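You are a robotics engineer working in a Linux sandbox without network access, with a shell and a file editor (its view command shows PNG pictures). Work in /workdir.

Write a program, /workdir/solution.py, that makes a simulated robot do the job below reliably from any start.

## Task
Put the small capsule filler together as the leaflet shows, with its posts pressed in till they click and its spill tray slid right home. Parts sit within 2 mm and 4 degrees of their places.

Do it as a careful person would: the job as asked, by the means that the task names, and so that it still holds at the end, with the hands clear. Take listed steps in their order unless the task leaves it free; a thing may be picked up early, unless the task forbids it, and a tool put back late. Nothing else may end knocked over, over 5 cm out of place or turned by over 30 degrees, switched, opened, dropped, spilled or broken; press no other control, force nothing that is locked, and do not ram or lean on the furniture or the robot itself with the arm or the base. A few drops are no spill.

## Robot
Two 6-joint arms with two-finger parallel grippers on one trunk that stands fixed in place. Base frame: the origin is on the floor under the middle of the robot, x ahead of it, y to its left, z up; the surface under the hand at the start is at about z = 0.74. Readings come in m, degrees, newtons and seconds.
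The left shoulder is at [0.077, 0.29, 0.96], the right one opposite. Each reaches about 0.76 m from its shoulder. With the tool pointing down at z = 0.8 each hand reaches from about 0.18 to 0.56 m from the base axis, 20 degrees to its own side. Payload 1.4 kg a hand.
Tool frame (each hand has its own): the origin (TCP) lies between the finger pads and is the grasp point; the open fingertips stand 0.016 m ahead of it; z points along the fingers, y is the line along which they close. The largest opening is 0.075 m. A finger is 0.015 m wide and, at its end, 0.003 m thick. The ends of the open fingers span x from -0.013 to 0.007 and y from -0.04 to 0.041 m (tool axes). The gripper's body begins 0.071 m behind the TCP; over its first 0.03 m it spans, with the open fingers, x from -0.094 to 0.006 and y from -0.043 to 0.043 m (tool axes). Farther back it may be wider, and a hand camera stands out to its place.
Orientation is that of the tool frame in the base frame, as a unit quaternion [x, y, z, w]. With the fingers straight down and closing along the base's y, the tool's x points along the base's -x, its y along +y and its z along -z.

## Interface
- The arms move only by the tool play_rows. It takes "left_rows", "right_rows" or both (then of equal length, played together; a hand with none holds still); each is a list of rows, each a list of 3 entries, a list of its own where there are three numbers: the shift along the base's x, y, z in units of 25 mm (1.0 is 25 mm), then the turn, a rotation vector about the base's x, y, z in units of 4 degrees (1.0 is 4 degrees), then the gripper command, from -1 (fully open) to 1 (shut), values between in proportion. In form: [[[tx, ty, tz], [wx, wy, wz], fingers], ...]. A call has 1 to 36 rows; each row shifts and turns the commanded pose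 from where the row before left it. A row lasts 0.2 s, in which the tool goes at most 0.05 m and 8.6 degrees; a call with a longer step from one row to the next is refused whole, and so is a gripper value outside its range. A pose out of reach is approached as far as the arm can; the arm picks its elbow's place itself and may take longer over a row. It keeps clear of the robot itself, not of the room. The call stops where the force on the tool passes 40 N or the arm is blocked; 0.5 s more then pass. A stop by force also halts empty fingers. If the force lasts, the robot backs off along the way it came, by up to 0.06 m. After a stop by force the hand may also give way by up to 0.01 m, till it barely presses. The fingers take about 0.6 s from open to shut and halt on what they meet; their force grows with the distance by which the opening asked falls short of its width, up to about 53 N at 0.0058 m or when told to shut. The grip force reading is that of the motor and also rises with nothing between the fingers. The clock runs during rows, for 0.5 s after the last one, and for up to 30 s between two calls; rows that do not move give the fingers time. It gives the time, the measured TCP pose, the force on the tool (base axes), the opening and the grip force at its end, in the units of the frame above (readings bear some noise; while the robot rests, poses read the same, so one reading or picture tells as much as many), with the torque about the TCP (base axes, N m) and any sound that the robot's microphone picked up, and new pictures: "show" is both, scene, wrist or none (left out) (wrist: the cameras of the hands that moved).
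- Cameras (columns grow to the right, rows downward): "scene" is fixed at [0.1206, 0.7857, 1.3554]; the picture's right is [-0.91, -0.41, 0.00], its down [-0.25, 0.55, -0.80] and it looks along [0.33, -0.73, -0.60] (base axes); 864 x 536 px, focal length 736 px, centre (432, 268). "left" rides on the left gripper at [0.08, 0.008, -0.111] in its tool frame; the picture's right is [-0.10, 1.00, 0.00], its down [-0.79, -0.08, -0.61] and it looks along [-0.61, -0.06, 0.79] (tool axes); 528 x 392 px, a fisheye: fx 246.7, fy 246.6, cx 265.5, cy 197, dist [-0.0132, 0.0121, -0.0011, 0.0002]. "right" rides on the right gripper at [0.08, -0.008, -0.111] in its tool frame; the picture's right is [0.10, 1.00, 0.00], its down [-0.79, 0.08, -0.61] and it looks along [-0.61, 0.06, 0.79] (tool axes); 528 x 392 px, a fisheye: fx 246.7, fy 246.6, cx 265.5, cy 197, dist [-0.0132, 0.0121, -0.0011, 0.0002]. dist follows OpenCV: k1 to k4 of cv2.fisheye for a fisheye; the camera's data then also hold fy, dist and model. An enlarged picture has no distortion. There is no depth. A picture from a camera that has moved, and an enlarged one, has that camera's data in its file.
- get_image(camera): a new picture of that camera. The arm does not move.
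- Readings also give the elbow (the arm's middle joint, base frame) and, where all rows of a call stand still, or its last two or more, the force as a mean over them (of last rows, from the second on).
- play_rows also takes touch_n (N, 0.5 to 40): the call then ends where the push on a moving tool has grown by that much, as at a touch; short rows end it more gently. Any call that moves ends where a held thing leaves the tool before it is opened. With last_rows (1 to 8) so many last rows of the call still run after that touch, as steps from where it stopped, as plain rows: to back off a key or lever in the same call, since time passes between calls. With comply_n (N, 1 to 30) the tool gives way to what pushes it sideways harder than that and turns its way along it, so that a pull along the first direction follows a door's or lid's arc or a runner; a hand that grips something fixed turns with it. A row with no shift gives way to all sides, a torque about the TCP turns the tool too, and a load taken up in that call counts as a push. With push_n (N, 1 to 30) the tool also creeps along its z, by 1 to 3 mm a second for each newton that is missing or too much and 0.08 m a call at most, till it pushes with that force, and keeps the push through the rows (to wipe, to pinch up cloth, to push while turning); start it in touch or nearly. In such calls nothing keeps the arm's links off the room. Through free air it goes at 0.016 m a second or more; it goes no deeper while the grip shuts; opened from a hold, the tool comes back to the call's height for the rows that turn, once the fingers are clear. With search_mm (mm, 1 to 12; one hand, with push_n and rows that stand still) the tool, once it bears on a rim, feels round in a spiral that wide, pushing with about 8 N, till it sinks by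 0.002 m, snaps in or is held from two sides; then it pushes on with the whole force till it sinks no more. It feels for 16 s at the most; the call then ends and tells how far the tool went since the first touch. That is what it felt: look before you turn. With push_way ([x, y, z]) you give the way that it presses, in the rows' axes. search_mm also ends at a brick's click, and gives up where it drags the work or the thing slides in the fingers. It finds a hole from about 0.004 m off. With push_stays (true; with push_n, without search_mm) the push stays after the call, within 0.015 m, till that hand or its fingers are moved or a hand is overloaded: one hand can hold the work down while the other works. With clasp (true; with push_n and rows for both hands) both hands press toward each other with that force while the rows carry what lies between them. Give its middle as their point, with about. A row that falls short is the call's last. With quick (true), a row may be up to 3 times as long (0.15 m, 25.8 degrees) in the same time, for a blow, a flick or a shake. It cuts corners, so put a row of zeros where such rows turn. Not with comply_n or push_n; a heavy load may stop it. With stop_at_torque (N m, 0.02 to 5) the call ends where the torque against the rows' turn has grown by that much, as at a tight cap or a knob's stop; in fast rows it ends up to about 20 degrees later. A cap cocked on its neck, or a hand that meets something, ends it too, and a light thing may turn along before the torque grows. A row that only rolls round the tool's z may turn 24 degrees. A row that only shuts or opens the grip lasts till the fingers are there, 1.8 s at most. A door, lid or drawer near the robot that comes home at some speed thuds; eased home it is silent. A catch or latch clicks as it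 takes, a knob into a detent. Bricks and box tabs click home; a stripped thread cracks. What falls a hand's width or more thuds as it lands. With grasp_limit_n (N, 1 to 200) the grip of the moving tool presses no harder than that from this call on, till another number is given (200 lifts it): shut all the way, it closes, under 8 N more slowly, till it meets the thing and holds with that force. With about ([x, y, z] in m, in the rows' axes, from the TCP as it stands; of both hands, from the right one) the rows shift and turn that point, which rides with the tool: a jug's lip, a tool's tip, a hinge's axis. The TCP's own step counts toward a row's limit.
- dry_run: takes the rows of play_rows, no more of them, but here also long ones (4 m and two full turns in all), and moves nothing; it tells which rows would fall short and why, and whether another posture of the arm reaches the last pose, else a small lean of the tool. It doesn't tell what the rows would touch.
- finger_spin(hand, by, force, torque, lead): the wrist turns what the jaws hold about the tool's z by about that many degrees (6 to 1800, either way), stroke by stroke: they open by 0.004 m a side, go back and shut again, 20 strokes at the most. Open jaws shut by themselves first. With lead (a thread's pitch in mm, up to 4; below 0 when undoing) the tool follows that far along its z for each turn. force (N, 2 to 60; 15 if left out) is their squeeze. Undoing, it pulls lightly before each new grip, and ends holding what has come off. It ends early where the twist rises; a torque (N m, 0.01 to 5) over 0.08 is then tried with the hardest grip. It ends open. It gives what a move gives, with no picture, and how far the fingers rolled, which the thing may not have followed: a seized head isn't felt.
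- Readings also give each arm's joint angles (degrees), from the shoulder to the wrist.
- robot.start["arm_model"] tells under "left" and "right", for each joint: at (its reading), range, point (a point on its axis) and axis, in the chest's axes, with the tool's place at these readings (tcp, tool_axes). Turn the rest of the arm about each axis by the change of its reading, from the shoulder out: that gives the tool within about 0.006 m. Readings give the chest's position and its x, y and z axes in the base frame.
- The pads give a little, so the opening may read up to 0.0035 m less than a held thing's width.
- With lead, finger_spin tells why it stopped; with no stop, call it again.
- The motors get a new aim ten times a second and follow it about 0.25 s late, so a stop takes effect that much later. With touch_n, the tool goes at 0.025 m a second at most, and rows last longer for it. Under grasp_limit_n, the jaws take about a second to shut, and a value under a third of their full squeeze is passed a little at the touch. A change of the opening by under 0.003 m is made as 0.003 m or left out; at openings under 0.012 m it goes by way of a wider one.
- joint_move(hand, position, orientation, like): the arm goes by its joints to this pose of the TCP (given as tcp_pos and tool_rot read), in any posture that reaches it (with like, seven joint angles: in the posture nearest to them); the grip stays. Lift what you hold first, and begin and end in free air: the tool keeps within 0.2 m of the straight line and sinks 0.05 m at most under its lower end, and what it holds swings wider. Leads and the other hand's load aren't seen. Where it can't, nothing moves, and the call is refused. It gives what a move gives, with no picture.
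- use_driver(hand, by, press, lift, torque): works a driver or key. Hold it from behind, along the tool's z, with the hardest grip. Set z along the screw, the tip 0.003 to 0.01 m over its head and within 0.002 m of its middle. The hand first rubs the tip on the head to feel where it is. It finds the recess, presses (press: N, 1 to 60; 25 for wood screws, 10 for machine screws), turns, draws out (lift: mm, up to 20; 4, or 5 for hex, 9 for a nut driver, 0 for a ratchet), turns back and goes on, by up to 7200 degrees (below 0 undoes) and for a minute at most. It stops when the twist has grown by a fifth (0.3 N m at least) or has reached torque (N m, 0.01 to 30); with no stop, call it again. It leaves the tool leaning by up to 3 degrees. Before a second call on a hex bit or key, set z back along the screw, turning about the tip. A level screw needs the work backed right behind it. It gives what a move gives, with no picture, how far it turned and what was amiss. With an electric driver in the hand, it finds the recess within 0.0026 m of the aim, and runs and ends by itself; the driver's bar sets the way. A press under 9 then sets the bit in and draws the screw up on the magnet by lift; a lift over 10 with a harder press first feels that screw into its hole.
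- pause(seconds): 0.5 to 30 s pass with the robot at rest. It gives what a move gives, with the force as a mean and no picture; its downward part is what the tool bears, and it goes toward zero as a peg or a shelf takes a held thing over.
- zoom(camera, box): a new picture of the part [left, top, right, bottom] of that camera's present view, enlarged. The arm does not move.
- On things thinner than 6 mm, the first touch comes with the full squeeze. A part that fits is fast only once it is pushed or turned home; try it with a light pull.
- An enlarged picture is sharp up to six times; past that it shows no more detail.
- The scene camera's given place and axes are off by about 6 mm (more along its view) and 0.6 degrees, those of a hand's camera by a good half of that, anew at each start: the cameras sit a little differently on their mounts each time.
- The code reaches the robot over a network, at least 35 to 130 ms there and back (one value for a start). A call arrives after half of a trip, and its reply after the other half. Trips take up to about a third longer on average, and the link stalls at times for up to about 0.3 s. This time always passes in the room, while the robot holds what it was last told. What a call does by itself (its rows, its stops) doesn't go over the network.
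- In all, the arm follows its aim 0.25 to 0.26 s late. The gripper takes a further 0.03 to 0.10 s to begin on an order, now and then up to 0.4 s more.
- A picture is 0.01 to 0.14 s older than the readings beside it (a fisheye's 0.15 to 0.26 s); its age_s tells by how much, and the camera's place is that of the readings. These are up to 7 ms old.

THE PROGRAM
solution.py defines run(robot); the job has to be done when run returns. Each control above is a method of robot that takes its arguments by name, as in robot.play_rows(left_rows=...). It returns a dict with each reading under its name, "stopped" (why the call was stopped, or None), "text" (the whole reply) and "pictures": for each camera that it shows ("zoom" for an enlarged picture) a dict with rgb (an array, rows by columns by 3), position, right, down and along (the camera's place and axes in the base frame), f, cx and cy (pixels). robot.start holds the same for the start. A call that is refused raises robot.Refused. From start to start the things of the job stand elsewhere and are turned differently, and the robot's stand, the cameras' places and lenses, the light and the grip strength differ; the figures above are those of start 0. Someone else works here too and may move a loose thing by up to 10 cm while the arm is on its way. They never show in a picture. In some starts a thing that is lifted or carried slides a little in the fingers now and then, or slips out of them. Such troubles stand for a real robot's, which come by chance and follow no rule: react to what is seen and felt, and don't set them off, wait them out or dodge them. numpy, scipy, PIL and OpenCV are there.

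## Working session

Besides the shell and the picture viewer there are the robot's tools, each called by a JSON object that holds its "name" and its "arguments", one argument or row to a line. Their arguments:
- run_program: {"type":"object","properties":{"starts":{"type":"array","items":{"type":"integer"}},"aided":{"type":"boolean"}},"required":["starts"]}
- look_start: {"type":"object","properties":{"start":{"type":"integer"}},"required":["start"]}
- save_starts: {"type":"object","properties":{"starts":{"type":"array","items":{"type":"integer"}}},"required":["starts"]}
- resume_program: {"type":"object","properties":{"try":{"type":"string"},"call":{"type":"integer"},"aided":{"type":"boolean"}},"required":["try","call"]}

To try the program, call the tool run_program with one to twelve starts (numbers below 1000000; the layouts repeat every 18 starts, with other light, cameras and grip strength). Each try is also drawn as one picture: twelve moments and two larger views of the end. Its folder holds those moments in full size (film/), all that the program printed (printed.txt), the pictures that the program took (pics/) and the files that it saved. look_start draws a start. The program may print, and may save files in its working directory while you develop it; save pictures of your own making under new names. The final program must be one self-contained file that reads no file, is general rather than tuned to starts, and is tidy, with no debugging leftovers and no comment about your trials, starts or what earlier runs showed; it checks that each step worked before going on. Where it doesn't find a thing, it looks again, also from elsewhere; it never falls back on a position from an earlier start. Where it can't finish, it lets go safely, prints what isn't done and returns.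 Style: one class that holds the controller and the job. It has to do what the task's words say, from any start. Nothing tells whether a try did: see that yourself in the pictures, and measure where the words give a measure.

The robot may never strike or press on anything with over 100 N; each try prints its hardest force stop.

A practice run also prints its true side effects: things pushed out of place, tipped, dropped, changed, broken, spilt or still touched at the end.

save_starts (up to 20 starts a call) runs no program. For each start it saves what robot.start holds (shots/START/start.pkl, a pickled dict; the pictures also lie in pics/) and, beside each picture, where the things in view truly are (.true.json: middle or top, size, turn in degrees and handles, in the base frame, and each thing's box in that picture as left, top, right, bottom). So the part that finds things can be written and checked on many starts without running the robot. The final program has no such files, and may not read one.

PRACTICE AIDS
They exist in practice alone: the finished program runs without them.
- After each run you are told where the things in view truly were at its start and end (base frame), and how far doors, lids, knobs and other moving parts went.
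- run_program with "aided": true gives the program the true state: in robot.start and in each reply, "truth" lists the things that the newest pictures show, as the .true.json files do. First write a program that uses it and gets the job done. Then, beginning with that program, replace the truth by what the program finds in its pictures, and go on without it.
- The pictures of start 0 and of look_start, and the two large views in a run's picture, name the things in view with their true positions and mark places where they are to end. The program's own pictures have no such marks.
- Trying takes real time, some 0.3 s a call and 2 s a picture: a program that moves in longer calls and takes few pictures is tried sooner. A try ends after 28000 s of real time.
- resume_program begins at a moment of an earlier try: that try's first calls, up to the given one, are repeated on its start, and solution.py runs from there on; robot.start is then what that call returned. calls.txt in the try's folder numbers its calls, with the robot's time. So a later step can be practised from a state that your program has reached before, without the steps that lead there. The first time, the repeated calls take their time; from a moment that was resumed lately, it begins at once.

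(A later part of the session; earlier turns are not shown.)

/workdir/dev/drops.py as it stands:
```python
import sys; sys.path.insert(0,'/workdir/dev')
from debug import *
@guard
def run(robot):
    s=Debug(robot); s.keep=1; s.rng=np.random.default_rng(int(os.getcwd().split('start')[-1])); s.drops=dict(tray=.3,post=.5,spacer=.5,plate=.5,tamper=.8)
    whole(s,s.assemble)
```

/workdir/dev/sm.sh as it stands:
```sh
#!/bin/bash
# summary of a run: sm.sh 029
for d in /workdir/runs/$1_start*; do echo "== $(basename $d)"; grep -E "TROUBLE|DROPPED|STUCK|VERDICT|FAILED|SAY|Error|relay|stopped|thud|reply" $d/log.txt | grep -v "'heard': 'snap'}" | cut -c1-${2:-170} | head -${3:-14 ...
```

```bash
cd /workdir/dev; sed -n 560,835p job.py
```

```text
            thing.kind = self.kinds["post"]
        if thing.kind.part in SMALL:
            thing.shape = self.kinds["lying " + thing.kind.part].shape
        arm.held, thing.score = thing, 0
        self.pickups.append(frame[:3, 3])
        return True

    def release(self, arm, rise=30):
        """Open the fingers and lift them off; gives the thing."""
        thing = arm.held
        thing.frame, arm.held = self.tool(arm) @ thing.grip, None
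        arm.opening = min(thing.opening, thing.gap + 12)
        self.follow(arm, [arm.joints] * 3)
        self.move(arm, raised(self.tool(arm), rise), pace=8)
        return thing

    def rise(self, arm):
        """Lift the hand straight up till it and its load clear the posts."""
        tool = self.tool(arm)
        lowest = carry(tool @ arm.held.grip, arm.held.shape.points)[:, 2].min() if arm.held else carry(tool, PINCH)[2]
        height = POST_TOP + 18 - (lowest - TABLE) / MM
        if height > 0:
            self.move(arm, raised(tool, height), pace=8)

    def free_places(self, thing):
        """(cost, frame) of a few clear places on the trays where a thing could be laid, turned every way."""
        sort, spots = thing.kind, []
        if sort.name == "post":
            return [(0, socket.frame @ flat_pose(0, 0, 0, yaw * DEG)) for socket in self.known("socket") for yaw in range(0, 360, 30)
                    if all(apart(socket.frame[:3, 3], post.frame[:3, 3]) > 20 for post in self.known("racked post"))]
        trays, size = self.known("post tray", "plate tray"), size_of(sort.shape)[1]
        disc = shape([ring(0, 0, 5, size)], [cylinder(size, 0, 20)])
        for tray in trays:
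            steps = np.linspace(size - 115, 115 - size, 7)
            for place in carry(tray.frame, np.array(lattice(steps, steps, 4)) * MM):
                near = np.array(self.distances(disc, pose(place), [thing, *trays]))
                reach = min(apart(place, arm.points[0]) for arm in self.arms)
                spots.append((4 * np.exp(-near / 12).sum() + ((reach - 340) / 80) ** 2 + apart(place, thing.frame[:3, 3]) / 400, place))
        chosen = []
        for price, place in sorted(spots, key=lambda spot: spot[0]):
            if len(chosen) < 4 and all(apart(place, other) > 70 for _, other in chosen):
                chosen.append((price, place))
        return [(price, flat_pose(*place, yaw * DEG) @ sort.rest) for price, place in chosen for yaw in range(0, 360, 30)]

    def put_down(self, arm, places):
        """Lay the held thing at the best of some places, and note it there."""
        held = arm.held
        place = self.best_place(arm, held, held.grip, hand_shape(held.opening), places)[1]
        if place is None:
            place = self.tool(arm) @ held.grip
            place = raised(place, (TRAY_FLOOR - carry(place, held.shape.points)[:, 2].min()) / MM)
        tool = place @ inverse(held.grip)
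        self.travel(arm, raised(tool, 20))
        self.slide(arm, raised(tool, -2), pace=3)
        self.note("racked post" if held.kind.name == "post" else held.kind.name, place)
        self.release(arm)

    def recover(self, trouble):
        """After a mishap: take note of a lost part, leave one that is in its guides, and lift the hands clear."""
        self.say("Trying again:", trouble)
        self.trace("TROUBLE", str(trouble))
        for arm in self.arms:
            try:
                if self.has_dropped(arm):
                    self.last_seen[arm.held.kind.part] = np.r_[(self.tool(arm) @ arm.held.grip)[:2, 3], TRAY_FLOOR]
                    arm.held, self.checked = None, []
                    next(step for step in self.steps if not step.done).dropped = True
                elif arm.held and (arm.held.guided or arm.held is self.base):
                    self.release(arm)
                if not arm.parked:
                    self.rise(arm)
            except (Trouble, self.robot.Refused) as further:
                self.say("And:", further)

    # ---- the base

    def base_places(self):
        """Where the base could stand, in easy reach of both hands and with its open side toward the left one."""
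        trays = np.array([tray.frame[:3, 3] for tray in self.known("post tray", "plate tray")])
        room_needed = joined(self.base.kind.shape, self.kinds["spill tray"].shape, (0, -56, BASE_TOP))
        places = []
        for x in trays[:, 0].min() + np.arange(-0.05, 0.08, 0.02):
            for y in trays[:, 1].mean() + np.arange(-0.06, 0.061, 0.015):
                frame = flat_pose(x, y, TABLE, bearing(self.right, (x, y)) + np.pi)
                reach = np.array([apart((x, y), arm.points[0]) for arm in self.arms])
                near = np.array(self.distances(room_needed, frame, [self.base]))
                places.append((np.sum(((reach - 390) / (55, 100)) ** 2) + 4 * np.exp(-near / 9).sum() + max(0, 0.335 - x) / 0.008, frame))
        return sorted(places, key=lambda place: place[0])

    def base_is_at(self, frame):
        return apart(frame[:3, 3], self.base.frame[:3, 3]) < 25 and abs(wrap(heading(frame) - heading(self.base.frame))) < 15 * DEG

    def base_is_astray(self):
        """Whether the base is away from its site while it is still bare, and so can be carried there."""
        return not any(step.done for step in self.steps) and not self.base_is_at(self.site)

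    def place_base(self):
        """Carry the base, just above the table, to where both hands can work on it, or as near to that as it will go."""
        arm = self.left
        for attempt in range(6):
            if not self.known("base"):
                self.base = self.calibrate(arm, "base", np.r_[self.base.frame[:2, 3], TABLE], [(70, 0, 10)])
            base, goal = self.base, self.base_places()[0][1]
            self.trace("base goal", base.frame, goal)
            if self.base_is_at(goal) or attempt == 5:
                break
            places = [(abs(off) / 12, goal @ flat_pose(0, 0, 0, off * DEG)) for off in (0, 10, -10, 45, -45, 90, -90)]
            price, arm = min(((self.plan(arm, base, places)[0], arm) for arm in self.arms), key=lambda option: option[0])
            if price > 3 * AWKWARD:
                break
            grip = self.approach(arm, base, places)
            if grip and self.take_base(arm, grip):
                tool = self.best_place(arm, base, base.grip, hand_shape(WIDEST), places + [(99, base.frame)])[1] @ inverse(base.grip)
                self.move(arm, raised(self.tool(arm), 12), pace=5)
                self.travel(arm, raised(tool, 12), low=8)
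                self.slide(arm, raised(tool, -2), pace=3)
                self.release(arm)
            self.forget(base)
        self.site = self.base.frame

    def take_base(self, arm, grip):
        """Hook one finger over the base's front, set the other down behind the back stop, and shut them."""
        base = self.base
        tool = grip_pose(grip, base.frame)
        front = -base.frame[:3, 1] * MM
        self.move(arm, raised(pose(3 * front) @ tool, 7), pace=5)
        self.trace("hook", difference(self.tool(arm), tool) / UNITS)
        self.slide(arm, raised(pose(-4 * front) @ tool, 7), pace=3)
        self.trace("hooked", difference(self.tool(arm), tool) / UNITS)
        self.slide(arm, raised(pose(-4 * front) @ tool, -5), pace=3)
        self.trace("down", difference(self.tool(arm), tool) / UNITS)
        return self.shut(arm, base, base.frame, grip)

    # ---- fitting parts

    def route_for(self, step, thing, seats):
        """The arm that is to take a thing and the places it may go to: its seats, or where it would lie better for taking again."""
        arm = step.arm
        if thing.kind.name == "lying spacer":
            ends = (thing.frame, thing.frame @ pose((0, 0, SPACER_LENGTH * MM), turn((np.pi, 0, 0))))
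            thing.frame = min(ends, key=lambda frame: self.plan(arm, thing, seats, frame)[0])
        price = self.plan(arm, thing, seats)[0]
        if price > AWKWARD and thing.kind.name not in ("racked post", "standing post"):
            stops = [(cost + self.plan(arm, thing, seats, frame)[0], frame) for cost, frame in self.free_places(thing)]
            prices = [self.plan(each, thing, stops)[0] for each in self.arms]
            self.trace("relay", price, prices)
            if min(prices) < price:
                return self.arms[np.argmin(prices)], stops
        return arm, seats

    def fetch(self, step):
        """Pick up a part in a way that suits one of its seats. One that was dropped is looked for and taken first."""
        seats, failures = [(price, self.base.frame @ seat) for price, seat in step.seats], 0
        for attempt in range(12):
            count = sum(each.name == step.name and not each.done for each in self.steps) if step.dropped else 1
            things, step.dropped = self.seek(step.arm, step.name, self.last_seen[step.name], count=count), False
            thing = min(things, key=lambda thing: thing.tries + apart(self.middle(thing), self.base.frame[:3, 3]) / 2000 - thing.sure / 2)
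            thing.tries += 1
            if thing.sure or step.name not in SMALL:
                self.last_seen[step.name] = np.r_[self.middle(thing)[:2], TRAY_FLOOR]
            if thing.sure or not thing.kind.lies:
                arm, places = self.route_for(step, thing, seats)
                grip = self.approach(arm, thing, places)
                if grip and attempt < 9 and "plate" in step.name and self.draw_aside(arm, thing, grip, failures - 0.5):
                    continue
                if grip and self.take(arm, thing, grip):
                    if step.name == "tamper":
                        self.pry(arm)
                    self.move(arm, raised(self.tool(arm), 24), pace=6)
                    if places is seats:
                        return
                    self.watch_held(arm)
                    self.put_down(arm, places)
                    continue
                failures += bool(grip)
                arm.barred += [self.tool(arm)] * (step.name in SMALL)
            self.check(step.arm, thing) if step.name in SMALL else self.forget(thing)
        raise Trouble(f"the {step.name} could not be taken")

    def draw_aside(self, arm, plate, grip, needed):
        """If a grip on a plate lacks the needed room (mm), hook a fingertip into one of its holes and drag it off; true if so."""
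        hand, tool = hand_shape(grip.opening), grip_pose(grip, plate.frame)
        if min(self.distances(hand, tool, [plate, *self.known("post tray", "plate tray")]) + [99]) > needed:
            return False

        def crowding(shift):
            near = self.distances(hand, shift @ tool, [plate]) + self.distances(plate.shape, shift @ plate.frame, [plate])
            return np.exp(-np.array(near) / 5).sum()

        shift = min((pose(place) for reach in (7, 14) for place in circle(np.zeros(3), reach)), key=crowding)
        self.trace("crowding", crowding(np.eye(4)), crowding(shift))
        hole = np.r_[6 * MM, 0, plate.shape.spots[0, 2]]
        hooks = [pose(hole, pointing(yaw, lean)) @ pose(-np.array([corner, 0, FINGERTIP]) * MM)
                 for yaw in (0, 180) for lean, corner in ((30, 7), (-30, -5))]
        hook = min(hooks, key=lambda hook: self.cost(arm, plate.frame @ hook, hand_shape(0), [plate]))
        arm.opening, corner = 0, carry(inverse(hook), hole)
        self.travel(arm, raised(plate.frame @ hook, 14))
        if self.locate(arm, plate):
            self.move(arm, raised(plate.frame @ hook, 4), pace=5)
            self.trim(arm, corner, carry(plate.frame, hole), 0.7)
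            self.dip(arm, corner, difference(self.tool(arm), plate.frame @ hook)[2] / MM + 4)
            self.trace("hooked", difference(self.tool(arm), plate.frame @ hook) / UNITS)
            self.slide(arm, shift @ raised(plate.frame @ hook, -3.5), pace=2, force=2 * unit(shift[:3, 3]))
            self.trace("drawn", difference(self.tool(arm), plate.frame @ hook) / UNITS, shift[:3, 3] / MM)
            plate.frame = shift @ plate.frame
            self.rise(arm)
        return True

    def pry(self, arm):
        """A tray's rim may be wedged between the held tamper's pins: if they stand across one, lever them off it."""
        tool = self.tool(arm)
        pins = carry(tool @ arm.held.grip, TAMPER_CORNERS)
        for tray in self.known("post tray", "plate tray"):
            places = carry(inverse(tray.frame), pins)[:, :2] / MM
            beyond = np.abs(places) - TRAY_RIM
            pin, side = np.unravel_index(beyond.argmax(), beyond.shape)
            if beyond[pin, side] > -4 and beyond.min(0).max() < 4:
                outward = tray.frame[:3, side] * np.sign(places[pin, side])
                pivot = pose(pins[(pins @ outward).argmin()])
                self.trace("pry", beyond)
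                self.slide(arm, *(pivot @ pose(axes=turn(np.cross(outward, UP) * angle * DEG)) @ inverse(pivot) @ tool for angle in (8, 16, 24)),
                           force=-5 * UP)

    def watch_held(self, arm):
        """See how the held part sits in the fingers, and whether it has slid there; gives the view."""
        held, tool = arm.held, self.tool(arm)
        frame, pinch = tool @ held.grip, tool @ pose(PINCH)
        view = self.look(arm, extent(held.shape, frame, 14))
        mapping = np.kron(np.eye(2), tool[:3, :3])
        mapping[:3, 3:] = np.cross(tool[:3, :3].T, frame[:3, 3] - pinch[:3, 3]).T
        snug, loose = (mapping @ np.diag(np.square(play * UNITS)) @ mapping.T for play in ((1.5, 0.7, 1.2, 0.8, 1.2, 1), (4, 0.7, 4, 1, 6, 1)))
        fit = max((refine([(view, held.shape)], frame, snug, blur) for blur in (1, 2.5)), key=lambda fit: fit.score)
        if fit.score < max(held.kind.good + 0.05, 0.88 * held.score):
            slips = [pose(np.array([x, 0, z]) * MM, turn((0, pitch * DEG, 0))) for x, z in ((0, 0), (4, 3), (-4, -3), (0, 7), (8, 6), (-8, -6), (3, 12))
                     for pitch in (0, 7, -7, 15, -15, 25, -25, 36, -36)]
            rough = best_fit([fit] + [refine([(view, held.shape)], pinch @ slip @ inverse(pinch) @ frame, loose, 3) for slip in slips])
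            slid = best_fit([fit, refine([(view, held.shape)], rough.frame, snug, 1)])
            self.trace("slid?", fit.score, slid.score, np.linalg.solve(mapping, difference(slid.frame, frame)) / UNITS)
            doubt = 0.08 + 0.1 * np.linalg.norm(difference(slid.frame, frame)[3:])
            fit = slid if slid.score > max(fit.score, held.kind.good) + doubt else fit
        self.trace("fits", "held " + held.kind.name, view, held.shape, [fit])
        self.trace("in hand", np.linalg.solve(mapping, difference(fit.frame, frame)) / UNITS, arm.gap)
        if fit.score < 0.6 * held.kind.good:
            raise Trouble(f"the {held.kind.name} can't be made out in the fingers")
        held.grip, held.score = inverse(tool) @ fit.frame, fit.score
        view.screens = []
        return view

    def watch_base(self, arm, reach, blinds=(), views=()):
        """Correct the base's place from where the hand is now, looking past the held part or else some (shape, frame) pairs."""
        base = self.base
        views = [self.look(arm, extent(base.shape, base.frame, 8 + reach), False), *views]
        for blind in [(arm.held.shape, self.tool(arm) @ arm.held.grip)] if arm.held else blinds:
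            views = [covered(view, *blind) for view in views]
        sights = [(view, base.shape) for view in views]
        if reach:
            level, prior = flat_pose(*base.frame[:2, 3], TABLE, heading(base.frame)), spread(6, 1.5, 0.6, 3)
            found = search(views[0], base.shape, level, reach, range(-6, 7, 3) if reach < 40 else range(-90, 90, 3), prior, 1.5, 2)
            fit = best_fit([refine(sights, guess.frame, prior, 1.5, level) for guess in found + [base]])
        else:
            fit = refine(sights, base.frame, spread(1.2, 0.8, 0.4, 0.4), 1.5)
        self.trace("fits", "assembly", views[0], base.shape, [fit])
        self.base_lost = fit.score < 0.38
        if not self.base_lost:
            base.frame = fit.frame
        return not self.base_lost

    def find_base(self, arm):
        """Look from higher up, and from several places, for a base that is not where it stood."""
        stood = self.base.frame
        for place in self.haunts(stood[:3, 3])[:7]:
            self.point_camera(arm, place, 170, ROLLS[self.misses % 3])
            self.base.frame = flat_pose(*place[:2], TABLE, heading(stood))
            if self.watch_base(arm, 110):
                return
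            self.base.frame = stood
```

```bash
cd /workdir; cp dev/drops.py solution.py; cat dev/debug.py
```

```text
import sys; sys.path.insert(0,'/workdir/dev')
from job import *
import pickle,time,os,traceback
np.set_printoptions(precision=2,suppress=True,linewidth=200)
def draw(view,part,frame,im=None,col=(0,255,0)):
    if im is None:
        im=view.rgb[...,::-1].copy(); m=view.clear==0; im[m]=im[m]*0.85+np.array([38,0,20])*0.99
    e=edges_seen(part,frame,view)
    if len(e)==0: return im
    p,n,_=in_picture(view,frame,e)
    for a,b in zip(p,n):
        if np.abs(a).max()>5000: continue
        t=np.array([b[1],-b[0]])*0.8
        cv2.line(im,tuple(((a-t)*16).round().astype(int).tolist()),tuple(((a+t)*16).round().astype(int).tolist()),col,1,cv2.LINE_AA,4)
    return im
def show(F):
    return '(%.1f %.1f %.1f yaw %.1f tilt %.1f)'%(*(F[:3,3]/MM),heading(F)/DEG,np.arccos(min(1,abs(F[2,2])))/DEG)
class Spy:
    def __init__(s,robot,job): s.r=robot;s.j=job;s.start=robot.start;s.n=0;s.truth=robot.start.get('truth')
    def __getattr__(s,k):
        f=getattr(s.r,k)
        if not callable(f) or k=='Refused': return f
        def g(**a):
            j=s.j; rows=[x for x in a if x.endswith('_rows')]
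            if k=='play_rows' and getattr(j,'fuse',None) is not None:
                arm=j.left if rows[0][0]=='l' else j.right; R=a[rows[0]]
                if arm.held is not None and not arm.held.guided and any(np.abs(x[0]).max()>0.01 for x in R):
                    if j.fuse<len(R):
                        R=[list(x) for x in R[:j.fuse+2]]; j.fuse=None
                        for x in R[-2:]: x[2]=max(-1,1-2*(arm.held.gap+7)/75)
                        f(**{rows[0]:R}); r=f(**{rows[0]:[[[0,0,0],[0,0,0],1]]*4}); s.n+=2; r['stopped']='DROP (made by the test)'
                        T=[t for c in('scene',arm.side) for t in s.r.get_image(camera=c).get('truth') or []]; s.n+=2
                        key={'blue plate':'body','yellow plate':'middle','red plate':'capping','post':'guide post'}.get(arm.held.kind.part,arm.held.kind.part)
                        j.log('DROPPED',arm.held.kind.name,'from',show(j.tool(arm)@arm.held.grip),{(tuple(t['centre']),t['yaw'],t['tilt']) for t in T if key in t['name'] and (key not in('guide post','spacer') or t['tilt'] or key=='spacer' and t['centre'][2]!=.768)})
                        return r
                    j.fuse-=len(R)
            r=f(**a); s.n+=1
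            if r.get('truth'): s.truth=r['truth']
            extra={k:v for k,v in r.items() if not any(w in k for w in('tcp_pos','tool_rot','wrist_','finger_gap','gripper_force','joint','elbow','chest','text','time','pictures','truth','mean force')) and v}
            if extra and k!='zoom' and list(extra)!=['stops so far']: s.j.log('reply',str(extra)[:260],*([r[x+y] for x in('left','right') for y in('_tcp_pos','_wrist_force')] if r.get('stopped') else []))
            return r
        return g
class Debug(Job):
    def __init__(s,robot):
        s.f=open('log.txt','a',buffering=1); s.k=0; s.t0=time.time(); os.makedirs('dbg',exist_ok=True)
        super().__init__(Spy(robot,s))
    def log(s,*a): print('[%d]'%s.robot.n,*a,file=s.f)
    def install(s,step):
        p=getattr(s,'drops',{}).get(step.name.split()[-1],0)
        if p and s.rng.random()<p: s.fuse=int(s.rng.integers(3,30))
        super().install(step); s.fuse=None
    def true(s,name): return [(t['centre'],t['yaw'],t['tilt']) for t in s.robot.truth or [] if name in t['name']]
    def dump(s):
        for t in s.things: s.log('   ',t.kind.name,show(t.frame),'%.2f'%getattr(t,'score',0))
    def save(s,tag):
        d={k:v for k,v in vars(s).items() if k not in('robot','f','reply','t0')}; d['calls']=s.robot.n
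        pickle.dump(d,open(tag+'.state','wb')); s.log('saved',tag)
    @classmethod
    def load(c,robot,path):
        s=c.__new__(c); d=pickle.load(open('/workdir/runs/'+path+'.state','rb')); vars(s).update(d)
        s.f=open('log.txt','a',buffering=1); s.k=0; s.t0=time.time(); os.makedirs('dbg',exist_ok=True)
        s.robot=Spy(robot,s); s.robot.n=d['calls']; s.kinds=all_kinds()
        for t in s.things+[a.held for a in s.arms if a.held]:
            same=t.shape is t.kind.shape; t.kind=s.kinds[t.kind.name]
            if same: t.shape=t.kind.shape
        done=[x.done for x in s.steps]; s.steps=s.leaflet()
        for x,k in zip(s.steps,done): x.done=k
        s.misses=0; s.base_lost=False; vars(s).setdefault('pickups',[]); vars(s).setdefault('site',s.base.frame)
        for a in s.arms: vars(a).setdefault('barred',[])
        s.read(robot.start); return s
    def trace(s,what,*d):
        if what=='fits':
            name,view,part,fits=d; s.k+=1
            im=draw(view,part,fits[0].frame) if fits else view.rgb[...,::-1].copy()
            for f in fits[1:]:
                if f.score>0.5 and np.linalg.norm(f.frame[:3,3]-fits[0].frame[:3,3])>0.01: draw(view,part,f.frame,im,(0,255,255))
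            cv2.putText(im,'%s %s'%(name,' '.join('%.2f'%f.score for f in fits[:4])),(60,18),0,0.55,(255,255,255),1)
            cv2.imwrite('dbg/%03d.jpg'%s.k,im,[cv2.IMWRITE_JPEG_QUALITY,92])
            if getattr(s,'keep',0): pickle.dump(dict(name=name,rgb=view.rgb,f=view.f,centre=view.centre,camera=view.camera,clear=np.packbits(view.clear),frame=fits[0].frame if fits else None),open('dbg/%03d.pkl'%s.k,'wb'))
            s.log('#%d'%s.k,name,' '.join('%.2f'%f.score for f in fits[:5]),show(fits[0].frame) if fits else '',fits[0].count if fits else '',getattr(s,'zoomed',''))
        elif what=='zoom':
            view,pts=d; p=project(view,pts); s.zoomed='f%d x%d..%d y%d..%d'%(view.f,p[:,0].min(),p[:,0].max(),p[:,1].min(),p[:,1].max())
        elif what=='save': s.save(d[0]); s.log('cpu %.0f real %.0f sim %.0f'%(time.process_time(),time.time()-s.t0,s.reply['time']))
        else: s.log(what,*[show(x) if getattr(x,'shape',0)==(4,4) else round(x,2) if isinstance(x,float) else x for x in d])

def verdict(s):
    seen={}
    for c in('scene','left','right'):
        for t in s.robot.get_image(camera=c).get('truth') or []: seen[(t['name'],tuple(t['centre']))]=t
    T=list(seen.values()); b=[t for t in T if t['name']=='filler base']
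    if not b: return 'no truth'
    F=flat_pose(*b[0]['centre'][:2],TABLE,b[0]['yaw']*DEG); bad=[];n=0; worst=0
    want={'spill tray':[(0,-13,25)],'guide post':[(x,y,39.5) for x,y in POST_PLACES],'spacer':[(x,y,28) for x,y in POST_PLACES],'narrow body plate':[(0,0,41.5)],'narrow middle plate':[(0,0,50.5)],'narrow capping plate':[(0,0,61)],'narrow tamper':[(0,0,74)]}
    for t in T:
        if t['name'] in want:
            p=carry(inverse(F),t['centre'])/MM; e=min((p-w for w in want[t['name']]),key=np.linalg.norm); n+=1; worst=max(worst,np.linalg.norm(e))
            if np.linalg.norm(e)>2.7 or abs(e[2])>1.2 or 3<t["tilt"]<177: bad.append((t['name'],e.round(1).tolist(),t['tilt']))
    return '%s n=%d worst=%.1f %s'%('BAD' if bad else 'GOOD',n,worst,bad)
def whole(s,action):
    try: action(); s.log('DONE')
    except Trouble as e: s.log('FAILED',e); print('FAILED',e)
    s.leave(); s.log('VERDICT',verdict(s),'cpu %.0f real %.0f sim %.0f'%(time.process_time(),time.time()-s.t0,s.reply['time']))
def guard(f):
    def run(robot):
        try: f(robot)
        except Exception as e:
            open('log.txt','a').write(traceback.format_exc()); print('EXC',repr(e)[:150])
    return run
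```

{"name": "run_program", "arguments": {
  "starts": [2,5,9,14],
  "aided": true
}}

```text
start 2: the program ran to its end; ended at 1396 s after 775 calls; force stops 0; side effects: none; picture: runs/055_start2/film.png
truly, at the start (base frame, m): filler base middle [0.401, 0.092, 0.751], turned -139.0 degrees; spill tray middle [0.28, 0.333, 0.753], turned -85.0 degrees; spacer middle [0.296, 0.458, 0.753], turned 110.0 degrees; spacer middle [0.358, 0.286, 0.753], turned 12.0 degrees; spacer middle [0.478, 0.259, 0.753], turned 32.0 degrees; spacer middle [0.262, 0.41, 0.753], turned 160.0 degrees; narrow body plate middle [0.345, -0.213, 0.748], turned -91.0 degrees; narrow middle plate middle [0.427, -0.215, 0.748], turned -91.0 degrees; narrow capping plate middle [0.263, -0.211, 0.75], turned -91.0 degrees; narrow tamper middle [0.421, -0.359, 0.761], turned -94.0 degrees; guide post middle [0.421, 0.429, 0.777], turned -85.0 degrees; guide post middle [0.425, 0.373, 0.777], turned -85.0 degrees; guide post middle [0.43, 0.317, 0.777], turned -85.0 degrees; guide post middle [0.435, 0.261, 0.777], turned -85.0 degrees; plate tray middle [0.344, -0.249, 0.744], turned -91.0 degrees; post tray middle [0.343, 0.338, 0.747], turned -85.0 degrees
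truly, at the end (base frame, m): filler base middle [0.351, 0.014, 0.751], turned -133.0 degrees; spill tray middle [0.341, 0.022, 0.765], turned -133.0 degrees; spacer middle [0.32, -0.042, 0.768], turned 6.0 degrees; spacer middle [0.297, -0.021, 0.768], turned 13.0 degrees; spacer middle [0.381, 0.07, 0.768], turned 92.0 degrees; narrow body plate middle [0.35, 0.014, 0.782], turned -133.0 degrees; narrow middle plate middle [0.351, 0.014, 0.791], turned -133.0 degrees; narrow capping plate middle [0.35, 0.014, 0.801], turned -133.0 degrees; narrow tamper middle [0.35, 0.013, 0.814], turned -133.0 degrees; guide post middle [0.404, 0.049, 0.78], turned -148.0 degrees; guide post middle [0.32, -0.042, 0.78], turned -142.0 degrees; guide post middle [0.381, 0.07, 0.78], turned 136.0 degrees; guide post middle [0.297, -0.021, 0.78], turned -122.0 degrees; post tray middle [0.343, 0.338, 0.747], turned -85.0 degrees; plate tray middle [0.344, -0.249, 0.744], turned -91.0 degrees

start 5: the program ran to its end; ended at 1056 s after 623 calls; force stops 0; side effects: none; picture: runs/055_start5/film.png
truly, at the start (base frame, m): filler base middle [0.443, 0.042, 0.751], turned 63.0 degrees; spill tray middle [0.357, 0.346, 0.753], turned -68.0 degrees; spacer middle [0.46, 0.447, 0.753], turned 84.0 degrees; spacer middle [0.475, 0.402, 0.753], turned 42.0 degrees; spacer middle [0.423, 0.208, 0.753], turned 115.0 degrees; spacer middle [0.39, 0.225, 0.753], turned -74.0 degrees; narrow body plate middle [0.476, -0.217, 0.748], turned -95.0 degrees; narrow middle plate middle [0.558, -0.224, 0.748], turned -95.0 degrees; narrow capping plate middle [0.394, -0.21, 0.75], turned -95.0 degrees; narrow tamper middle [0.465, -0.341, 0.761], turned -5.0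 degrees; guide post middle [0.532, 0.419, 0.777], turned -88.0 degrees; guide post middle [0.534, 0.363, 0.777], turned -88.0 degrees; guide post middle [0.536, 0.307, 0.777], turned -88.0 degrees; guide post middle [0.538, 0.251, 0.777], turned -88.0 degrees; post tray middle [0.45, 0.332, 0.747], turned -88.0 degrees; plate tray middle [0.473, -0.253, 0.744], turned -95.0 degrees
truly, at the end (base frame, m): filler base middle [0.401, 0.038, 0.751], turned -135.0 degrees; spill tray middle [0.392, 0.047, 0.765], turned -134.0 degrees; spacer middle [0.37, -0.017, 0.768], turned -17.0 degrees; spacer middle [0.346, 0.006, 0.768], turned 72.0 degrees; spacer middle [0.433, 0.093, 0.768], turned -110.0 degrees; narrow body plate middle [0.401, 0.038, 0.782], turned -134.0 degrees; narrow middle plate middle [0.402, 0.038, 0.791], turned -135.0 degrees; narrow capping plate middle [0.401, 0.038, 0.801], turned -134.0 degrees; narrow tamper middle [0.402, 0.038, 0.814], turned 45.0 degrees; guide post middle [0.369, -0.017, 0.78], turned -148.0 degrees; guide post middle [0.456, 0.071, 0.78], turned -54.0 degrees; guide post middle [0.433, 0.094, 0.78], turned -134.0 degrees; guide post middle [0.346, 0.005, 0.78], turned -125.0 degrees; post tray middle [0.45, 0.332, 0.747], turned -88.0 degrees; plate tray middle [0.473, -0.253, 0.744], turned -95.0 degrees

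start 9: the program ran to its end; ended at 1056 s after 639 calls; force stops 0; side effects: none; picture: runs/055_start9/film.png
truly, at the start (base frame, m): filler base middle [0.463, -0.085, 0.751], turned -53.0 degrees; spill tray middle [0.336, 0.168, 0.753], turned -83.0 degrees; spacer middle [0.318, 0.279, 0.753], turned 10.0 degrees; spacer middle [0.352, 0.086, 0.753], turned 81.0 degrees; spacer middle [0.435, 0.19, 0.753], turned -110.0 degrees; spacer middle [0.56, 0.205, 0.746], turned -82.0 degrees; narrow body plate middle [0.389, -0.337, 0.748], turned -91.0 degrees; narrow middle plate middle [0.471, -0.339, 0.748], turned -91.0 degrees; narrow capping plate middle [0.307, -0.336, 0.75], turned -91.0 degrees; narrow tamper middle [0.465, -0.458, 0.761], turned -162.0 degrees; guide post middle [0.473, 0.269, 0.777], turned -83.0 degrees; guide post middle [0.48, 0.213, 0.777], turned -83.0 degrees; guide post middle [0.486, 0.158, 0.777], turned -83.0 degrees; guide post middle [0.493, 0.102, 0.777], turned -83.0 degrees; plate tray middle [0.389, -0.373, 0.744], turned -91.0 degrees; post tray middle [0.399, 0.175, 0.747], turned -83.0 degrees
truly, at the end (base frame, m): filler base middle [0.343, -0.068, 0.751], turned -136.0 degrees; spill tray middle [0.334, -0.058, 0.765], turned -136.0 degrees; spacer middle [0.309, -0.122, 0.768], turned -22.0 degrees; spacer middle [0.287, -0.099, 0.768], turned 64.0 degrees; spacer middle [0.376, -0.014, 0.768], turned -143.0 degrees; spacer middle [0.399, -0.036, 0.768], turned 141.0 degrees; narrow body plate middle [0.343, -0.068, 0.782], turned -136.0 degrees; narrow middle plate middle [0.342, -0.068, 0.791], turned -136.0 degrees; narrow capping plate middle [0.342, -0.068, 0.801],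 turned -136.0 degrees; narrow tamper middle [0.342, -0.068, 0.814], turned -136.0 degrees; guide post middle [0.398, -0.036, 0.78], turned -125.0 degrees; guide post middle [0.309, -0.122, 0.78], turned -119.0 degrees; guide post middle [0.376, -0.013, 0.78], turned -113.0 degrees; guide post middle [0.287, -0.099, 0.78], turned -94.0 degrees; plate tray middle [0.389, -0.373, 0.744], turned -91.0 degrees; post tray middle [0.399, 0.175, 0.747], turned -83.0 degrees

start 14: the program ran to its end; ended at 2641 s after 1121 calls; force stops 0; side effects: none; picture: runs/055_start14/film.png
truly, at the start (base frame, m): filler base middle [0.489, -0.035, 0.751], turned -46.0 degrees; spill tray middle [0.399, 0.225, 0.753], turned -88.0 degrees; spacer middle [0.517, 0.259, 0.753], turned -58.0 degrees; spacer middle [0.451, 0.103, 0.753], turned 14.0 degrees; spacer middle [0.379, 0.344, 0.753], turned 132.0 degrees; spacer middle [0.515, 0.223, 0.753], turned -172.0 degrees; narrow body plate middle [0.458, -0.297, 0.748], turned -69.0 degrees; narrow middle plate middle [0.534, -0.268, 0.748], turned -69.0 degrees; narrow capping plate middle [0.381, -0.326, 0.75], turned -69.0 degrees; narrow tamper middle [0.554, -0.392, 0.761], turned 7.0 degrees; guide post middle [0.544, 0.314, 0.777], turned -88.0 degrees; guide post middle [0.546, 0.258, 0.777], turned -88.0 degrees; guide post middle [0.547, 0.202, 0.777], turned -88.0 degrees; guide post middle [0.549, 0.146, 0.777], turned -88.0 degrees; plate tray middle [0.47, -0.331, 0.744], turned -69.0 degrees; post tray middle [0.462, 0.227, 0.747], turned -88.0 degrees
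truly, at the end (base frame, m): filler base middle [0.418, -0.035, 0.751], turned -145.0 degrees; spill tray middle [0.411, -0.024, 0.765], turned -145.0 degrees; spacer middle [0.517, 0.259, 0.753], turned -58.0 degrees; spacer middle [0.451, 0.103, 0.753], turned 14.0 degrees; spacer middle [0.379, 0.344, 0.753], turned 132.0 degrees; spacer middle [0.515, 0.223, 0.753], turned -172.0 degrees; narrow body plate middle [0.435, -0.306, 0.748], turned -65.0 degrees; narrow middle plate middle [0.503, -0.277, 0.748], turned -58.0 degrees; narrow capping plate middle [0.361, -0.341, 0.75], turned -65.0 degrees; narrow tamper middle [0.539, -0.391, 0.761], turned 13.0 degrees; guide post middle [0.376, -0.083, 0.78], turned -145.0 degrees; guide post middle [0.459, 0.014, 0.78], turned -136.0 degrees; guide post middle [0.358, -0.057, 0.78], turned -131.0 degrees; guide post middle [0.556, 0.142, 0.781], turned -95.0 degrees; plate tray middle [0.448, -0.339, 0.744], turned -64.0 degrees; post tray middle [0.462, 0.227, 0.747], turned -88.0 degrees
FAILED the post could not be fitted
```

```bash
cd /workdir; dev/sm.sh 055 200 40
```

```text
== 055_start14
[156] DROPPED post from (546.7 144.0 740.5 yaw -17.8 tilt 1.1) {((0.559, 0.143, 0.78), -97.0, 19)}
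[156] TROUBLE the left arm stopped: DROP (made by the test)
[287] relay inf [inf, np.float64(15.883868284710069)]
[357] TROUBLE the post was not found
[374] relay inf [inf, np.float64(13.531463463677166)]
[455] TROUBLE the post was not found
[466] relay inf [inf, np.float64(14.263987570695516)]
[485] relay inf [inf, np.float64(16.38280031212661)]
[539] relay inf [inf, np.float64(16.61088069024595)]
[547] relay inf [inf, np.float64(27.776082571534847)]
[547] TROUBLE there is no way to take the lying post
[671] TROUBLE the post was not found
[680] relay inf [inf, np.float64(27.956901037579303)]
[680] TROUBLE there is no way to take the lying post
[693] reply {'left hand out of reach, approached as far as the arm can': "row 25 (row 25: the arm would meet the robot's body; short by 0.011 m and 2.0 degrees)"}
[693] TROUBLE the left arm stopped: row 25 (row 25: the arm would meet the robot's body; short by 0.011 m and 2.0 degrees)
[726] relay inf [inf, np.float64(28.082531679602912)]
[726] TROUBLE there is no way to take the lying post
[753] relay inf [inf, np.float64(30.031475465131656)]
[753] TROUBLE there is no way to take the lying post
[790] relay inf [inf, np.float64(19.607548019240305)]
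[804] relay inf [inf, np.float64(19.733937672056225)]
[808] relay inf [inf, np.float64(20.98796995592785)]
[812] relay inf [inf, np.float64(24.77750057421953)]
[816] relay inf [inf, np.float64(28.910908056360476)]
[816] TROUBLE there is no way to take the lying post
[841] relay inf [inf, np.float64(13.720966221601046)]
[849] relay inf [inf, np.float64(25.97110627435421)]
[859] relay inf [np.float64(18.10960266979296), np.float64(16.844051690853213)]
[874] TROUBLE there is no way to take the lying post
[880] relay inf [inf, np.float64(17.00356252289722)]
[898] relay inf [np.float64(17.55540823724767), np.float64(17.347909238818758)]
[920] relay inf [inf, np.float64(23.66299476325335)]
[928] relay 9.05 [np.float64(15.945930054191855), np.float64(14.897502769356977)]
[931] TROUBLE there is no way to take the lying post
[937] relay inf [inf, np.float64(16.218916649607234)]
[963] relay inf [inf, np.float64(20.681398654117803)]
[1056] TROUBLE the post could not be taken
[1117] TROUBLE the post was not found
[1117] FAILED the post could not be fitted
== 055_start2
[114] DROPPED spill tray from (283.8 336.1 743.7 yaw -84.9 tilt 0.3) {((0.276, 0.333, 0.753), -85.0, 0)}
[114] TROUBLE the left arm stopped: DROP (made by the test)
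[228] DROPPED post from (429.2 322.0 768.1 yaw 3.9 tilt 0.4) {((0.31, 0.235, 0.749), -139.0, 92)}
[228] TROUBLE the left arm stopped: DROP (made by the test)
[375] DROPPED spacer from (473.4 260.2 767.9 yaw -4.8 tilt 0.9) {((0.296, 0.458, 0.753), 110.0, 0), ((0.306, 0.278, 0.753), 175.0, 0), ((0.372, 0.107, 0.749), 8.0, 0), ((0.262, 0.41, 0.753), 160.0, 0)
[375] TROUBLE the left arm stopped: DROP (made by the test)
[396] relay 28.06 [np.float64(28.645103498411956), np.float64(34.857160142694084)]
[396] TROUBLE there is no way to take the lying spacer
[396] relay 9.37 [np.float64(10.477806914450321), np.float64(21.619170538831334)]
[442] DROPPED spacer from (262.2 411.3 744.0 yaw 28.6 tilt 0.2) {((0.296, 0.458, 0.753), 110.0, 0), ((0.306, 0.278, 0.753), 175.0, 0), ((0.263, 0.412, 0.753), 163.0, 0)}
[442] TROUBLE the left arm stopped: DROP (made by the test)
[503] relay 28.57 [np.float64(27.540735172253385), np.float64(31.52662197768706)]
[503] TROUBLE there is no way to take the lying spacer
[598] DROPPED blue plate from (347.2 -211.8 768.4 yaw 88.5 tilt 0.7) {((0.354, -0.073, 0.761), -117.0, 13)}
[598] TROUBLE the right arm stopped: DROP (made by the test)
[684] DROPPED red plate from (262.1 -208.7 767.9 yaw 88.8 tilt 1.0) {((0.262, -0.21, 0.75), -92.0, 0)}
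[684] TROUBLE the right arm stopped: DROP (made by the test)
[737] DROPPED tamper from (418.0 -353.4 759.3 yaw 86.2 tilt 23.0) {((0.412, -0.36, 0.763), -98.0, 9)}
[737] TROUBLE the right arm stopped: DROP (made by the test)
[775] VERDICT GOOD n=13 worst=1.4 [] cpu 174 real 795 sim 1396
== 055_start5
[199] DROPPED post from (529.7 362.4 763.4 yaw 7.7 tilt 1.0) {((0.397, 0.12, 0.754), 19.0, 72)}
[199] TROUBLE the left arm stopped: DROP (made by the test)
[212] relay 47.79 [np.float64(9.63040638712888), inf]
[264] DROPPED lying post from (398.0 252.4 752.0 yaw 92.0 tilt 86.8) {((0.402, 0.285, 0.749), -176.0, 92)}
[264] TROUBLE the left arm stopped: DROP (made by the test)
[298] STUCK [ 1.47  0.62  9.83 -0.15 -0.54  0.19]
[337] DROPPED spacer from (420.8 210.1 743.5 yaw -15.0 tilt 0.6) {((0.422, 0.211, 0.753), 112.0, 0), ((0.46, 0.446, 0.753), 85.0, 0), ((0.474, 0.402, 0.753), 42.0, 0), ((0.389, 0.225, 0.753), -74.0, 0
[337] TROUBLE the left arm stopped: DROP (made by the test)
[385] DROPPED spacer from (386.5 225.3 744.0 yaw -13.7 tilt 0.8) {((0.46, 0.446, 0.753), 85.0, 0), ((0.474, 0.402, 0.753), 42.0, 0), ((0.392, 0.224, 0.753), -78.0, 0)}
[385] TROUBLE the left arm stopped: DROP (made by the test)
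[490] DROPPED blue plate from (475.7 -222.4 765.6 yaw 84.7 tilt 0.6) {((0.478, -0.217, 0.748), -95.0, 0)}
[490] TROUBLE the right arm stopped: DROP (made by the test)
[623] VERDICT GOOD n=13 worst=1.5 [] cpu 108 real 579 sim 1056
== 055_start9
[142] DROPPED post from (493.3 112.8 741.9 yaw -23.8 tilt 0.7) set()
[142] TROUBLE the left arm stopped: DROP (made by the test)
[345] DROPPED spacer from (316.8 288.7 772.8 yaw -2.8 tilt 0.8) {((0.56, 0.205, 0.746), -82.0, 90), ((0.317, 0.156, 0.753), -3.0, 0)}
[345] TROUBLE the left arm stopped: DROP (made by the test)
[399] DROPPED lying spacer from (569.6 217.3 768.9 yaw 22.3 tilt 89.9) {((0.488, -0.012, 0.746), 94.0, 90)}
[399] TROUBLE the left arm stopped: DROP (made by the test)
[466] DROPPED blue plate from (386.8 -332.6 765.3 yaw 89.4 tilt 0.8) {((0.388, -0.325, 0.748), -85.0, 0)}
[466] TROUBLE the right arm stopped: DROP (made by the test)
[517] DROPPED yellow plate from (472.3 -336.1 739.4 yaw 89.5 tilt 0.6) {((0.47, -0.339, 0.748), -91.0, 0)}
[517] TROUBLE the right arm stopped: DROP (made by the test)
[593] DROPPED tamper from (465.8 -456.1 760.4 yaw 17.5 tilt 1.3) {((0.384, -0.168, 0.757), -154.0, 0)}
[593] TROUBLE the right arm stopped: DROP (made by the test)
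[639] VERDICT GOOD n=13 worst=1.1 [] cpu 110 real 576 sim 1056
```

```bash
cd /workdir; sed -n '/DROPPED/,$p' runs/055_start14/log.txt | cut -c1-190 | head -120
```

```text
[156] DROPPED post from (546.7 144.0 740.5 yaw -17.8 tilt 1.1) {((0.559, 0.143, 0.78), -97.0, 19)}
[156] TROUBLE the left arm stopped: DROP (made by the test)
[159] #70 racked post 0.63 0.53 0.37 0.37 0.29 (544.2 256.0 742.9 yaw -2.8 tilt 0.8) 156 f430 x-47..578 y-190..506
[159] #71 standing post 0.50 0.44 0.33 0.33 0.33 (546.9 200.1 743.6 yaw 0.1 tilt 0.3) 117 f430 x-47..578 y-190..506
[159] #72 lying post    f430 x-47..578 y-190..506
[159] grip racked post 0.61 0 20
[161] #73 racked post 0.35 0.29 0.21 (552.6 144.4 743.2 yaw 0.8 tilt 2.7) 157 f1105 x107..426 y8..531
[163] #74 racked post 0.37 0.37 0.37 0.28 (554.3 140.8 742.0 yaw 0.0 tilt 0.7) 143 f469 x-4..535 y6..486
[163] #75 standing post 0.46 0.45 0.44 0.41 (555.7 140.2 740.7 yaw -0.1 tilt 0.2) 110 f469 x-4..535 y6..486
[163] #76 lying post    f469 x-4..535 y6..486
[163] grip racked post 0.42 0 13
[165] #77 racked post 0.58 0.58 0.58 (544.8 202.6 741.5 yaw 0.3 tilt 0.7) 155 f1184 x100..431 y5..529
[167] #78 racked post 0.56 0.56 0.28 (545.0 202.9 740.7 yaw 0.2 tilt 1.0) 156 f1344 x126..407 y1..532
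[168] trim 0 [-1.83 -0.27]
[169] trim 1 [-0.58 -0.39]
[169] at grip [-0.19  0.4   0.87  0.27 -0.07 -0.04]
[170] gap 6.6 8
[172] #79 held post 0.68 (546.0 201.7 764.1 yaw -11.1 tilt 0.5) 82 f1180 x116..414 y1..531
[172] in hand [-0.07 -0.1   0.09  0.23 -0.45 -0.08] 6.6
[172] bring 0.0
[174] slid? 0.53 0.53 [ 0.06  0.04 -0.08 -0.11 -0.05  0.04]
[174] #80 held post 0.53 (357.0 -59.1 776.7 yaw -54.8 tilt 0.4) 82 f1180 x114..413 y4..530
[174] in hand [ 0.06  0.04 -0.08 -0.11 -0.05  0.04] 6.6
[175] #81 assembly 0.48 (414.4 -36.9 741.7 yaw -145.0 tilt 0.8) 1017 f443 x-3..526 y105..426
[177] #82 held post 0.56 (355.9 -59.8 763.8 yaw -54.9 tilt 0.9) 82 f1180 x115..414 y4..530
[177] in hand [-0.09 -0.02  0.11 -0.03  0.05  0.01] 6.6
[178] #83 assembly 0.48 (413.8 -37.0 741.4 yaw -144.9 tilt 0.9) 1025 f510 x0..527 y123..407
[178] trim 0 [-1.52 -1.16]
[179] trim 1 [-3.29 -0.2 ]
[180] trim 2 [-0.25 -0.56]
[181] trim 3 [-0.26  0.33]
[181] lined up 10.0 [ 0.32  0.55 11.23 -0.1  -0.3  -0.07]
[182] dipped 10.0 [-0.2  -0.21  6.17 -0.51 -0.15 -0.06]
[183] lowered 2.0 [-1.17  0.21  2.81 -0.08  0.04  0.16]
[184] #84 held post 0.60 (355.1 -59.1 751.1 yaw -54.7 tilt 0.9) 65 f1180 x115..413 y4..530
[184] in hand [-0.01 -0.01  0.03 -0.02  0.06  0.01] 6.6
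[185] #85 assembly 0.49 (415.2 -36.1 742.1 yaw -144.7 tilt 0.6) 990 f484 x0..525 y130..400
[186] reply {'heard': 'snap'}
[186] pressed 24 [ 0.12 -0.13 -0.54 -0.4  -0.31 -0.05] True
[189] #86 assembly 0.55 (416.1 -35.9 742.6 yaw -144.7 tilt 0.7) 798 f465 x-2..527 y109..421
[190] #87 set post 0.53 (356.0 -59.0 748.7 yaw -144.7 tilt 0.4) 109 f1466 x164..368 y1..530
[190] lies [ 0.38  0.15 -0.59  0.05  0.29  0.02]
[190] saved step2
[190] cpu 36 real 177 sim 342
[190] grip racked post 0.45 0 13
[192] #88 racked post 0.62 0.61 0.61 (542.8 259.1 740.9 yaw -1.8 tilt 1.0) 158 f1205 x102..431 y4..529
[194] #89 racked post 0.58 0.58 0.58 (542.6 259.0 740.1 yaw -1.9 tilt 1.2) 158 f1348 x128..405 y4..530
[195] trim 0 [-1.2   1.05]
[196] at grip [-2.01 -0.88 -2.78 -0.05  0.23 -0.06]
[197] gap 6.6 8
[199] #90 held post 0.72 (542.6 257.9 764.4 yaw -4.4 tilt 1.1) 76 f1164 x119..412 y5..531
[199] in hand [-0.05 -0.03  0.16  0.21 -0.04 -0.07] 6.6
[199] bring 0.18
[201] slid? 0.48 0.48 [ 0.   -0.1  -0.   -0.02 -0.07  0.01]
[201] #91 held post 0.48 (457.5 13.0 778.0 yaw -54.8 tilt 0.8) 76 f1164 x118..415 y5..529
[201] in hand [ 0.   -0.1  -0.   -0.02 -0.07  0.01] 6.6
[202] #92 assembly 0.51 (415.1 -37.8 739.1 yaw -145.2 tilt 0.9) 1101 f465 x3..530 y103..428
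[204] #93 held post 0.59 (457.9 10.0 759.5 yaw -55.3 tilt 0.7) 76 f1176 x116..416 y0..529
[204] in hand [-0.01  0.09 -0.12 -0.05 -0.01  0.01] 6.6
[205] #94 assembly 0.49 (414.9 -38.1 739.2 yaw -145.2 tilt 1.0) 1072 f529 x3..528 y116..417
[205] trim 0 [-1.52 -0.17]
[206] trim 1 [-2.54  0.21]
[207] trim 2 [ 0.01 -0.31]
[207] lined up 10.0 [-0.43  0.34 10.52  0.13  0.39 -0.2 ]
[208] dipped 10.0 [-0.08 -1.58  6.16 -0.43  0.23 -0.3 ]
[209] lowered 2.0 [-0.65 -1.24  2.41 -0.2   0.16  0.05]
[210] #95 held post 0.60 (456.6 11.8 746.7 yaw -55.2 tilt 1.0) 63 f1176 x117..417 y0..530
[210] in hand [ 0.01  0.03 -0.09  0.07 -0.01 -0.03] 6.6
[211] #96 assembly 0.52 (415.7 -37.1 739.3 yaw -145.0 tilt 1.1) 991 f503 x5..528 y117..414
[212] reply {'heard': 'snap'}
[212] pressed 24 [-0.02 -0.86  1.96 -0.31  0.25 -0.14] True
[215] #97 assembly 0.53 (416.8 -36.5 740.9 yaw -144.8 tilt 0.7) 840 f501 x3..531 y104..427
[216] #98 set post 0.60 (457.9 12.3 746.1 yaw -144.8 tilt 0.7) 109 f1481 x161..365 y4..531
[216] lies [ 0.36 -0.3  -0.09 -0.5   0.38 -0.  ]
[216] saved step3
[216] cpu 40 real 200 sim 383
[216] grip racked post 0.6 30 13
[218] #99 racked post 0.63 0.63 0.63 (540.5 315.0 741.2 yaw -3.5 tilt 1.0) 157 f1193 x97..430 y4..530
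[220] #100 racked post 0.63 0.63 0.36 (540.8 314.8 740.1 yaw -3.7 tilt 1.1) 156 f1321 x126..404 y7..529
[221] trim 0 [-2.54  0.31]
[222] trim 1 [-1.75  0.66]
[223] trim 2 [-0.54  0.15]
[223] at grip [-0.56 -0.17 -0.06 -0.06  0.01  0.  ]
[224] gap 6.6 8
[226] #101 held post 0.71 (539.5 314.5 763.4 yaw 2.5 tilt 1.3) 82 f1170 x116..416 y0..527
[226] in hand [ 0.57 -0.1   0.22  0.09  0.27 -0.03] 6.6
[226] bring 0.41
[228] #102 held post 0.63 (375.3 -84.7 776.7 yaw -54.8 tilt 0.9) 82 f1180 x114..416 y1..532
[228] in hand [ 0.03 -0.01 -0.03 -0.01 -0.08  0.  ] 6.6
[229] #103 assembly 0.55 (414.2 -38.0 741.6 yaw -144.8 tilt 0.4) 1190 f472 x-3..526 y47..484
[231] #104 held post 0.60 (374.2 -87.7 763.6 yaw -54.6 tilt 0.3) 82 f1180 x114..416 y1..531
[231] in hand [-0.03  0.01  0.02  0.01  0.01 -0.  ] 6.6
[232] #105 assembly 0.55 (414.1 -37.8 741.4 yaw -144.7 tilt 0.4) 1172 f532 x-1..524 y59..473
[232] trim 0 [-1.3  -0.46]
[233] trim 1 [-1.64  0.68]
[234] trim 2 [0.85 1.14]
[235] trim 3 [ 0.37 -0.04]
[235] lined up 10.0 [-0.08  0.76 10.4  -0.15  0.21  0.03]
[236] dipped 10.0 [ 0.28 -0.51  4.41 -0.49  0.31 -0.06]
[237] lowered 2.0 [-1.49  0.51  2.24  0.19  0.23  0.22]
[238] #106 held post 0.62 (374.3 -86.3 749.7 yaw -54.4 tilt 0.2) 67 f1180 x114..416 y1..531
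[238] in hand [-0.02 -0.01  0.01 -0.02  0.01  0.01] 6.6
[239] #107 assembly 0.53 (415.5 -36.9 742.7 yaw -144.5 tilt 0.3) 1169 f508 x-1..527 y61..472
[240] reply {'heard': 'snap'}
[240] pressed 24 [-0.07  0.41 -1.08 -0.08  0.31  0.07] True
[243] #108 assembly 0.56 (416.0 -36.8 742.9 yaw -144.6 tilt 0.4) 998 f488 x-3..524 y51..482
[244] #109 set post 0.66 (374.7 -86.0 748.7 yaw -144.6 tilt 0.4) 109 f1422 x166..369 y5..528
[244] lies [ 0.2   0.12 -0.48  0.11 -0.05 -0.  ]
[244] saved step4
[244] cpu 43 real 228 sim 431
[244] grip racked post 1.05 30 20
[246] #110 racked post 0.17 0.16 0.08 (547.9 145.5 742.1 yaw -0.6 tilt 3.0) 158 f1106 x108..424 y3..528
[248] #111 racked post 0.33 0.27 0.26 0.22 (552.0 144.0 742.1 yaw -0.8 tilt 1.3) 155 f498 x-13..544 y-56..507
[248] #112 standing post 0.38 0.36 0.32 0.28 (552.8 143.7 741.9 yaw 0.5 tilt 0.7) 122 f498 x-13..544 y-56..507
[248] #113 lying post    f498 x-13..544 y-56..507
[250] #114 racked post 0.48 0.48 0.43 0.32 0.24 (558.6 141.9 744.3 yaw 0.7 tilt 1.1) 156 f430 x-52..582 y-206..506
[250] #115 standing post 0.55 0.55 0.54 0.41 0.41 (559.1 141.5 744.1 yaw 0.1 tilt 0.5) 118 f430 x-52..582 y-206..506
[250] #116 lying post    f430 x-52..582 y-206..506
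[252] #117 racked post 0.22 0.20 0.18 0.16 0.16 (542.8 316.6 740.2 yaw 2.7 tilt 1.4) 157 f438 x-64..593 y-261..503
[252] #118 standing post 0.18 0.17 0.17 0.16 0.16 (529.8 355.6 744.2 yaw -0.0 tilt 0.4) 118 f438 x-64..593 y-261..503
```

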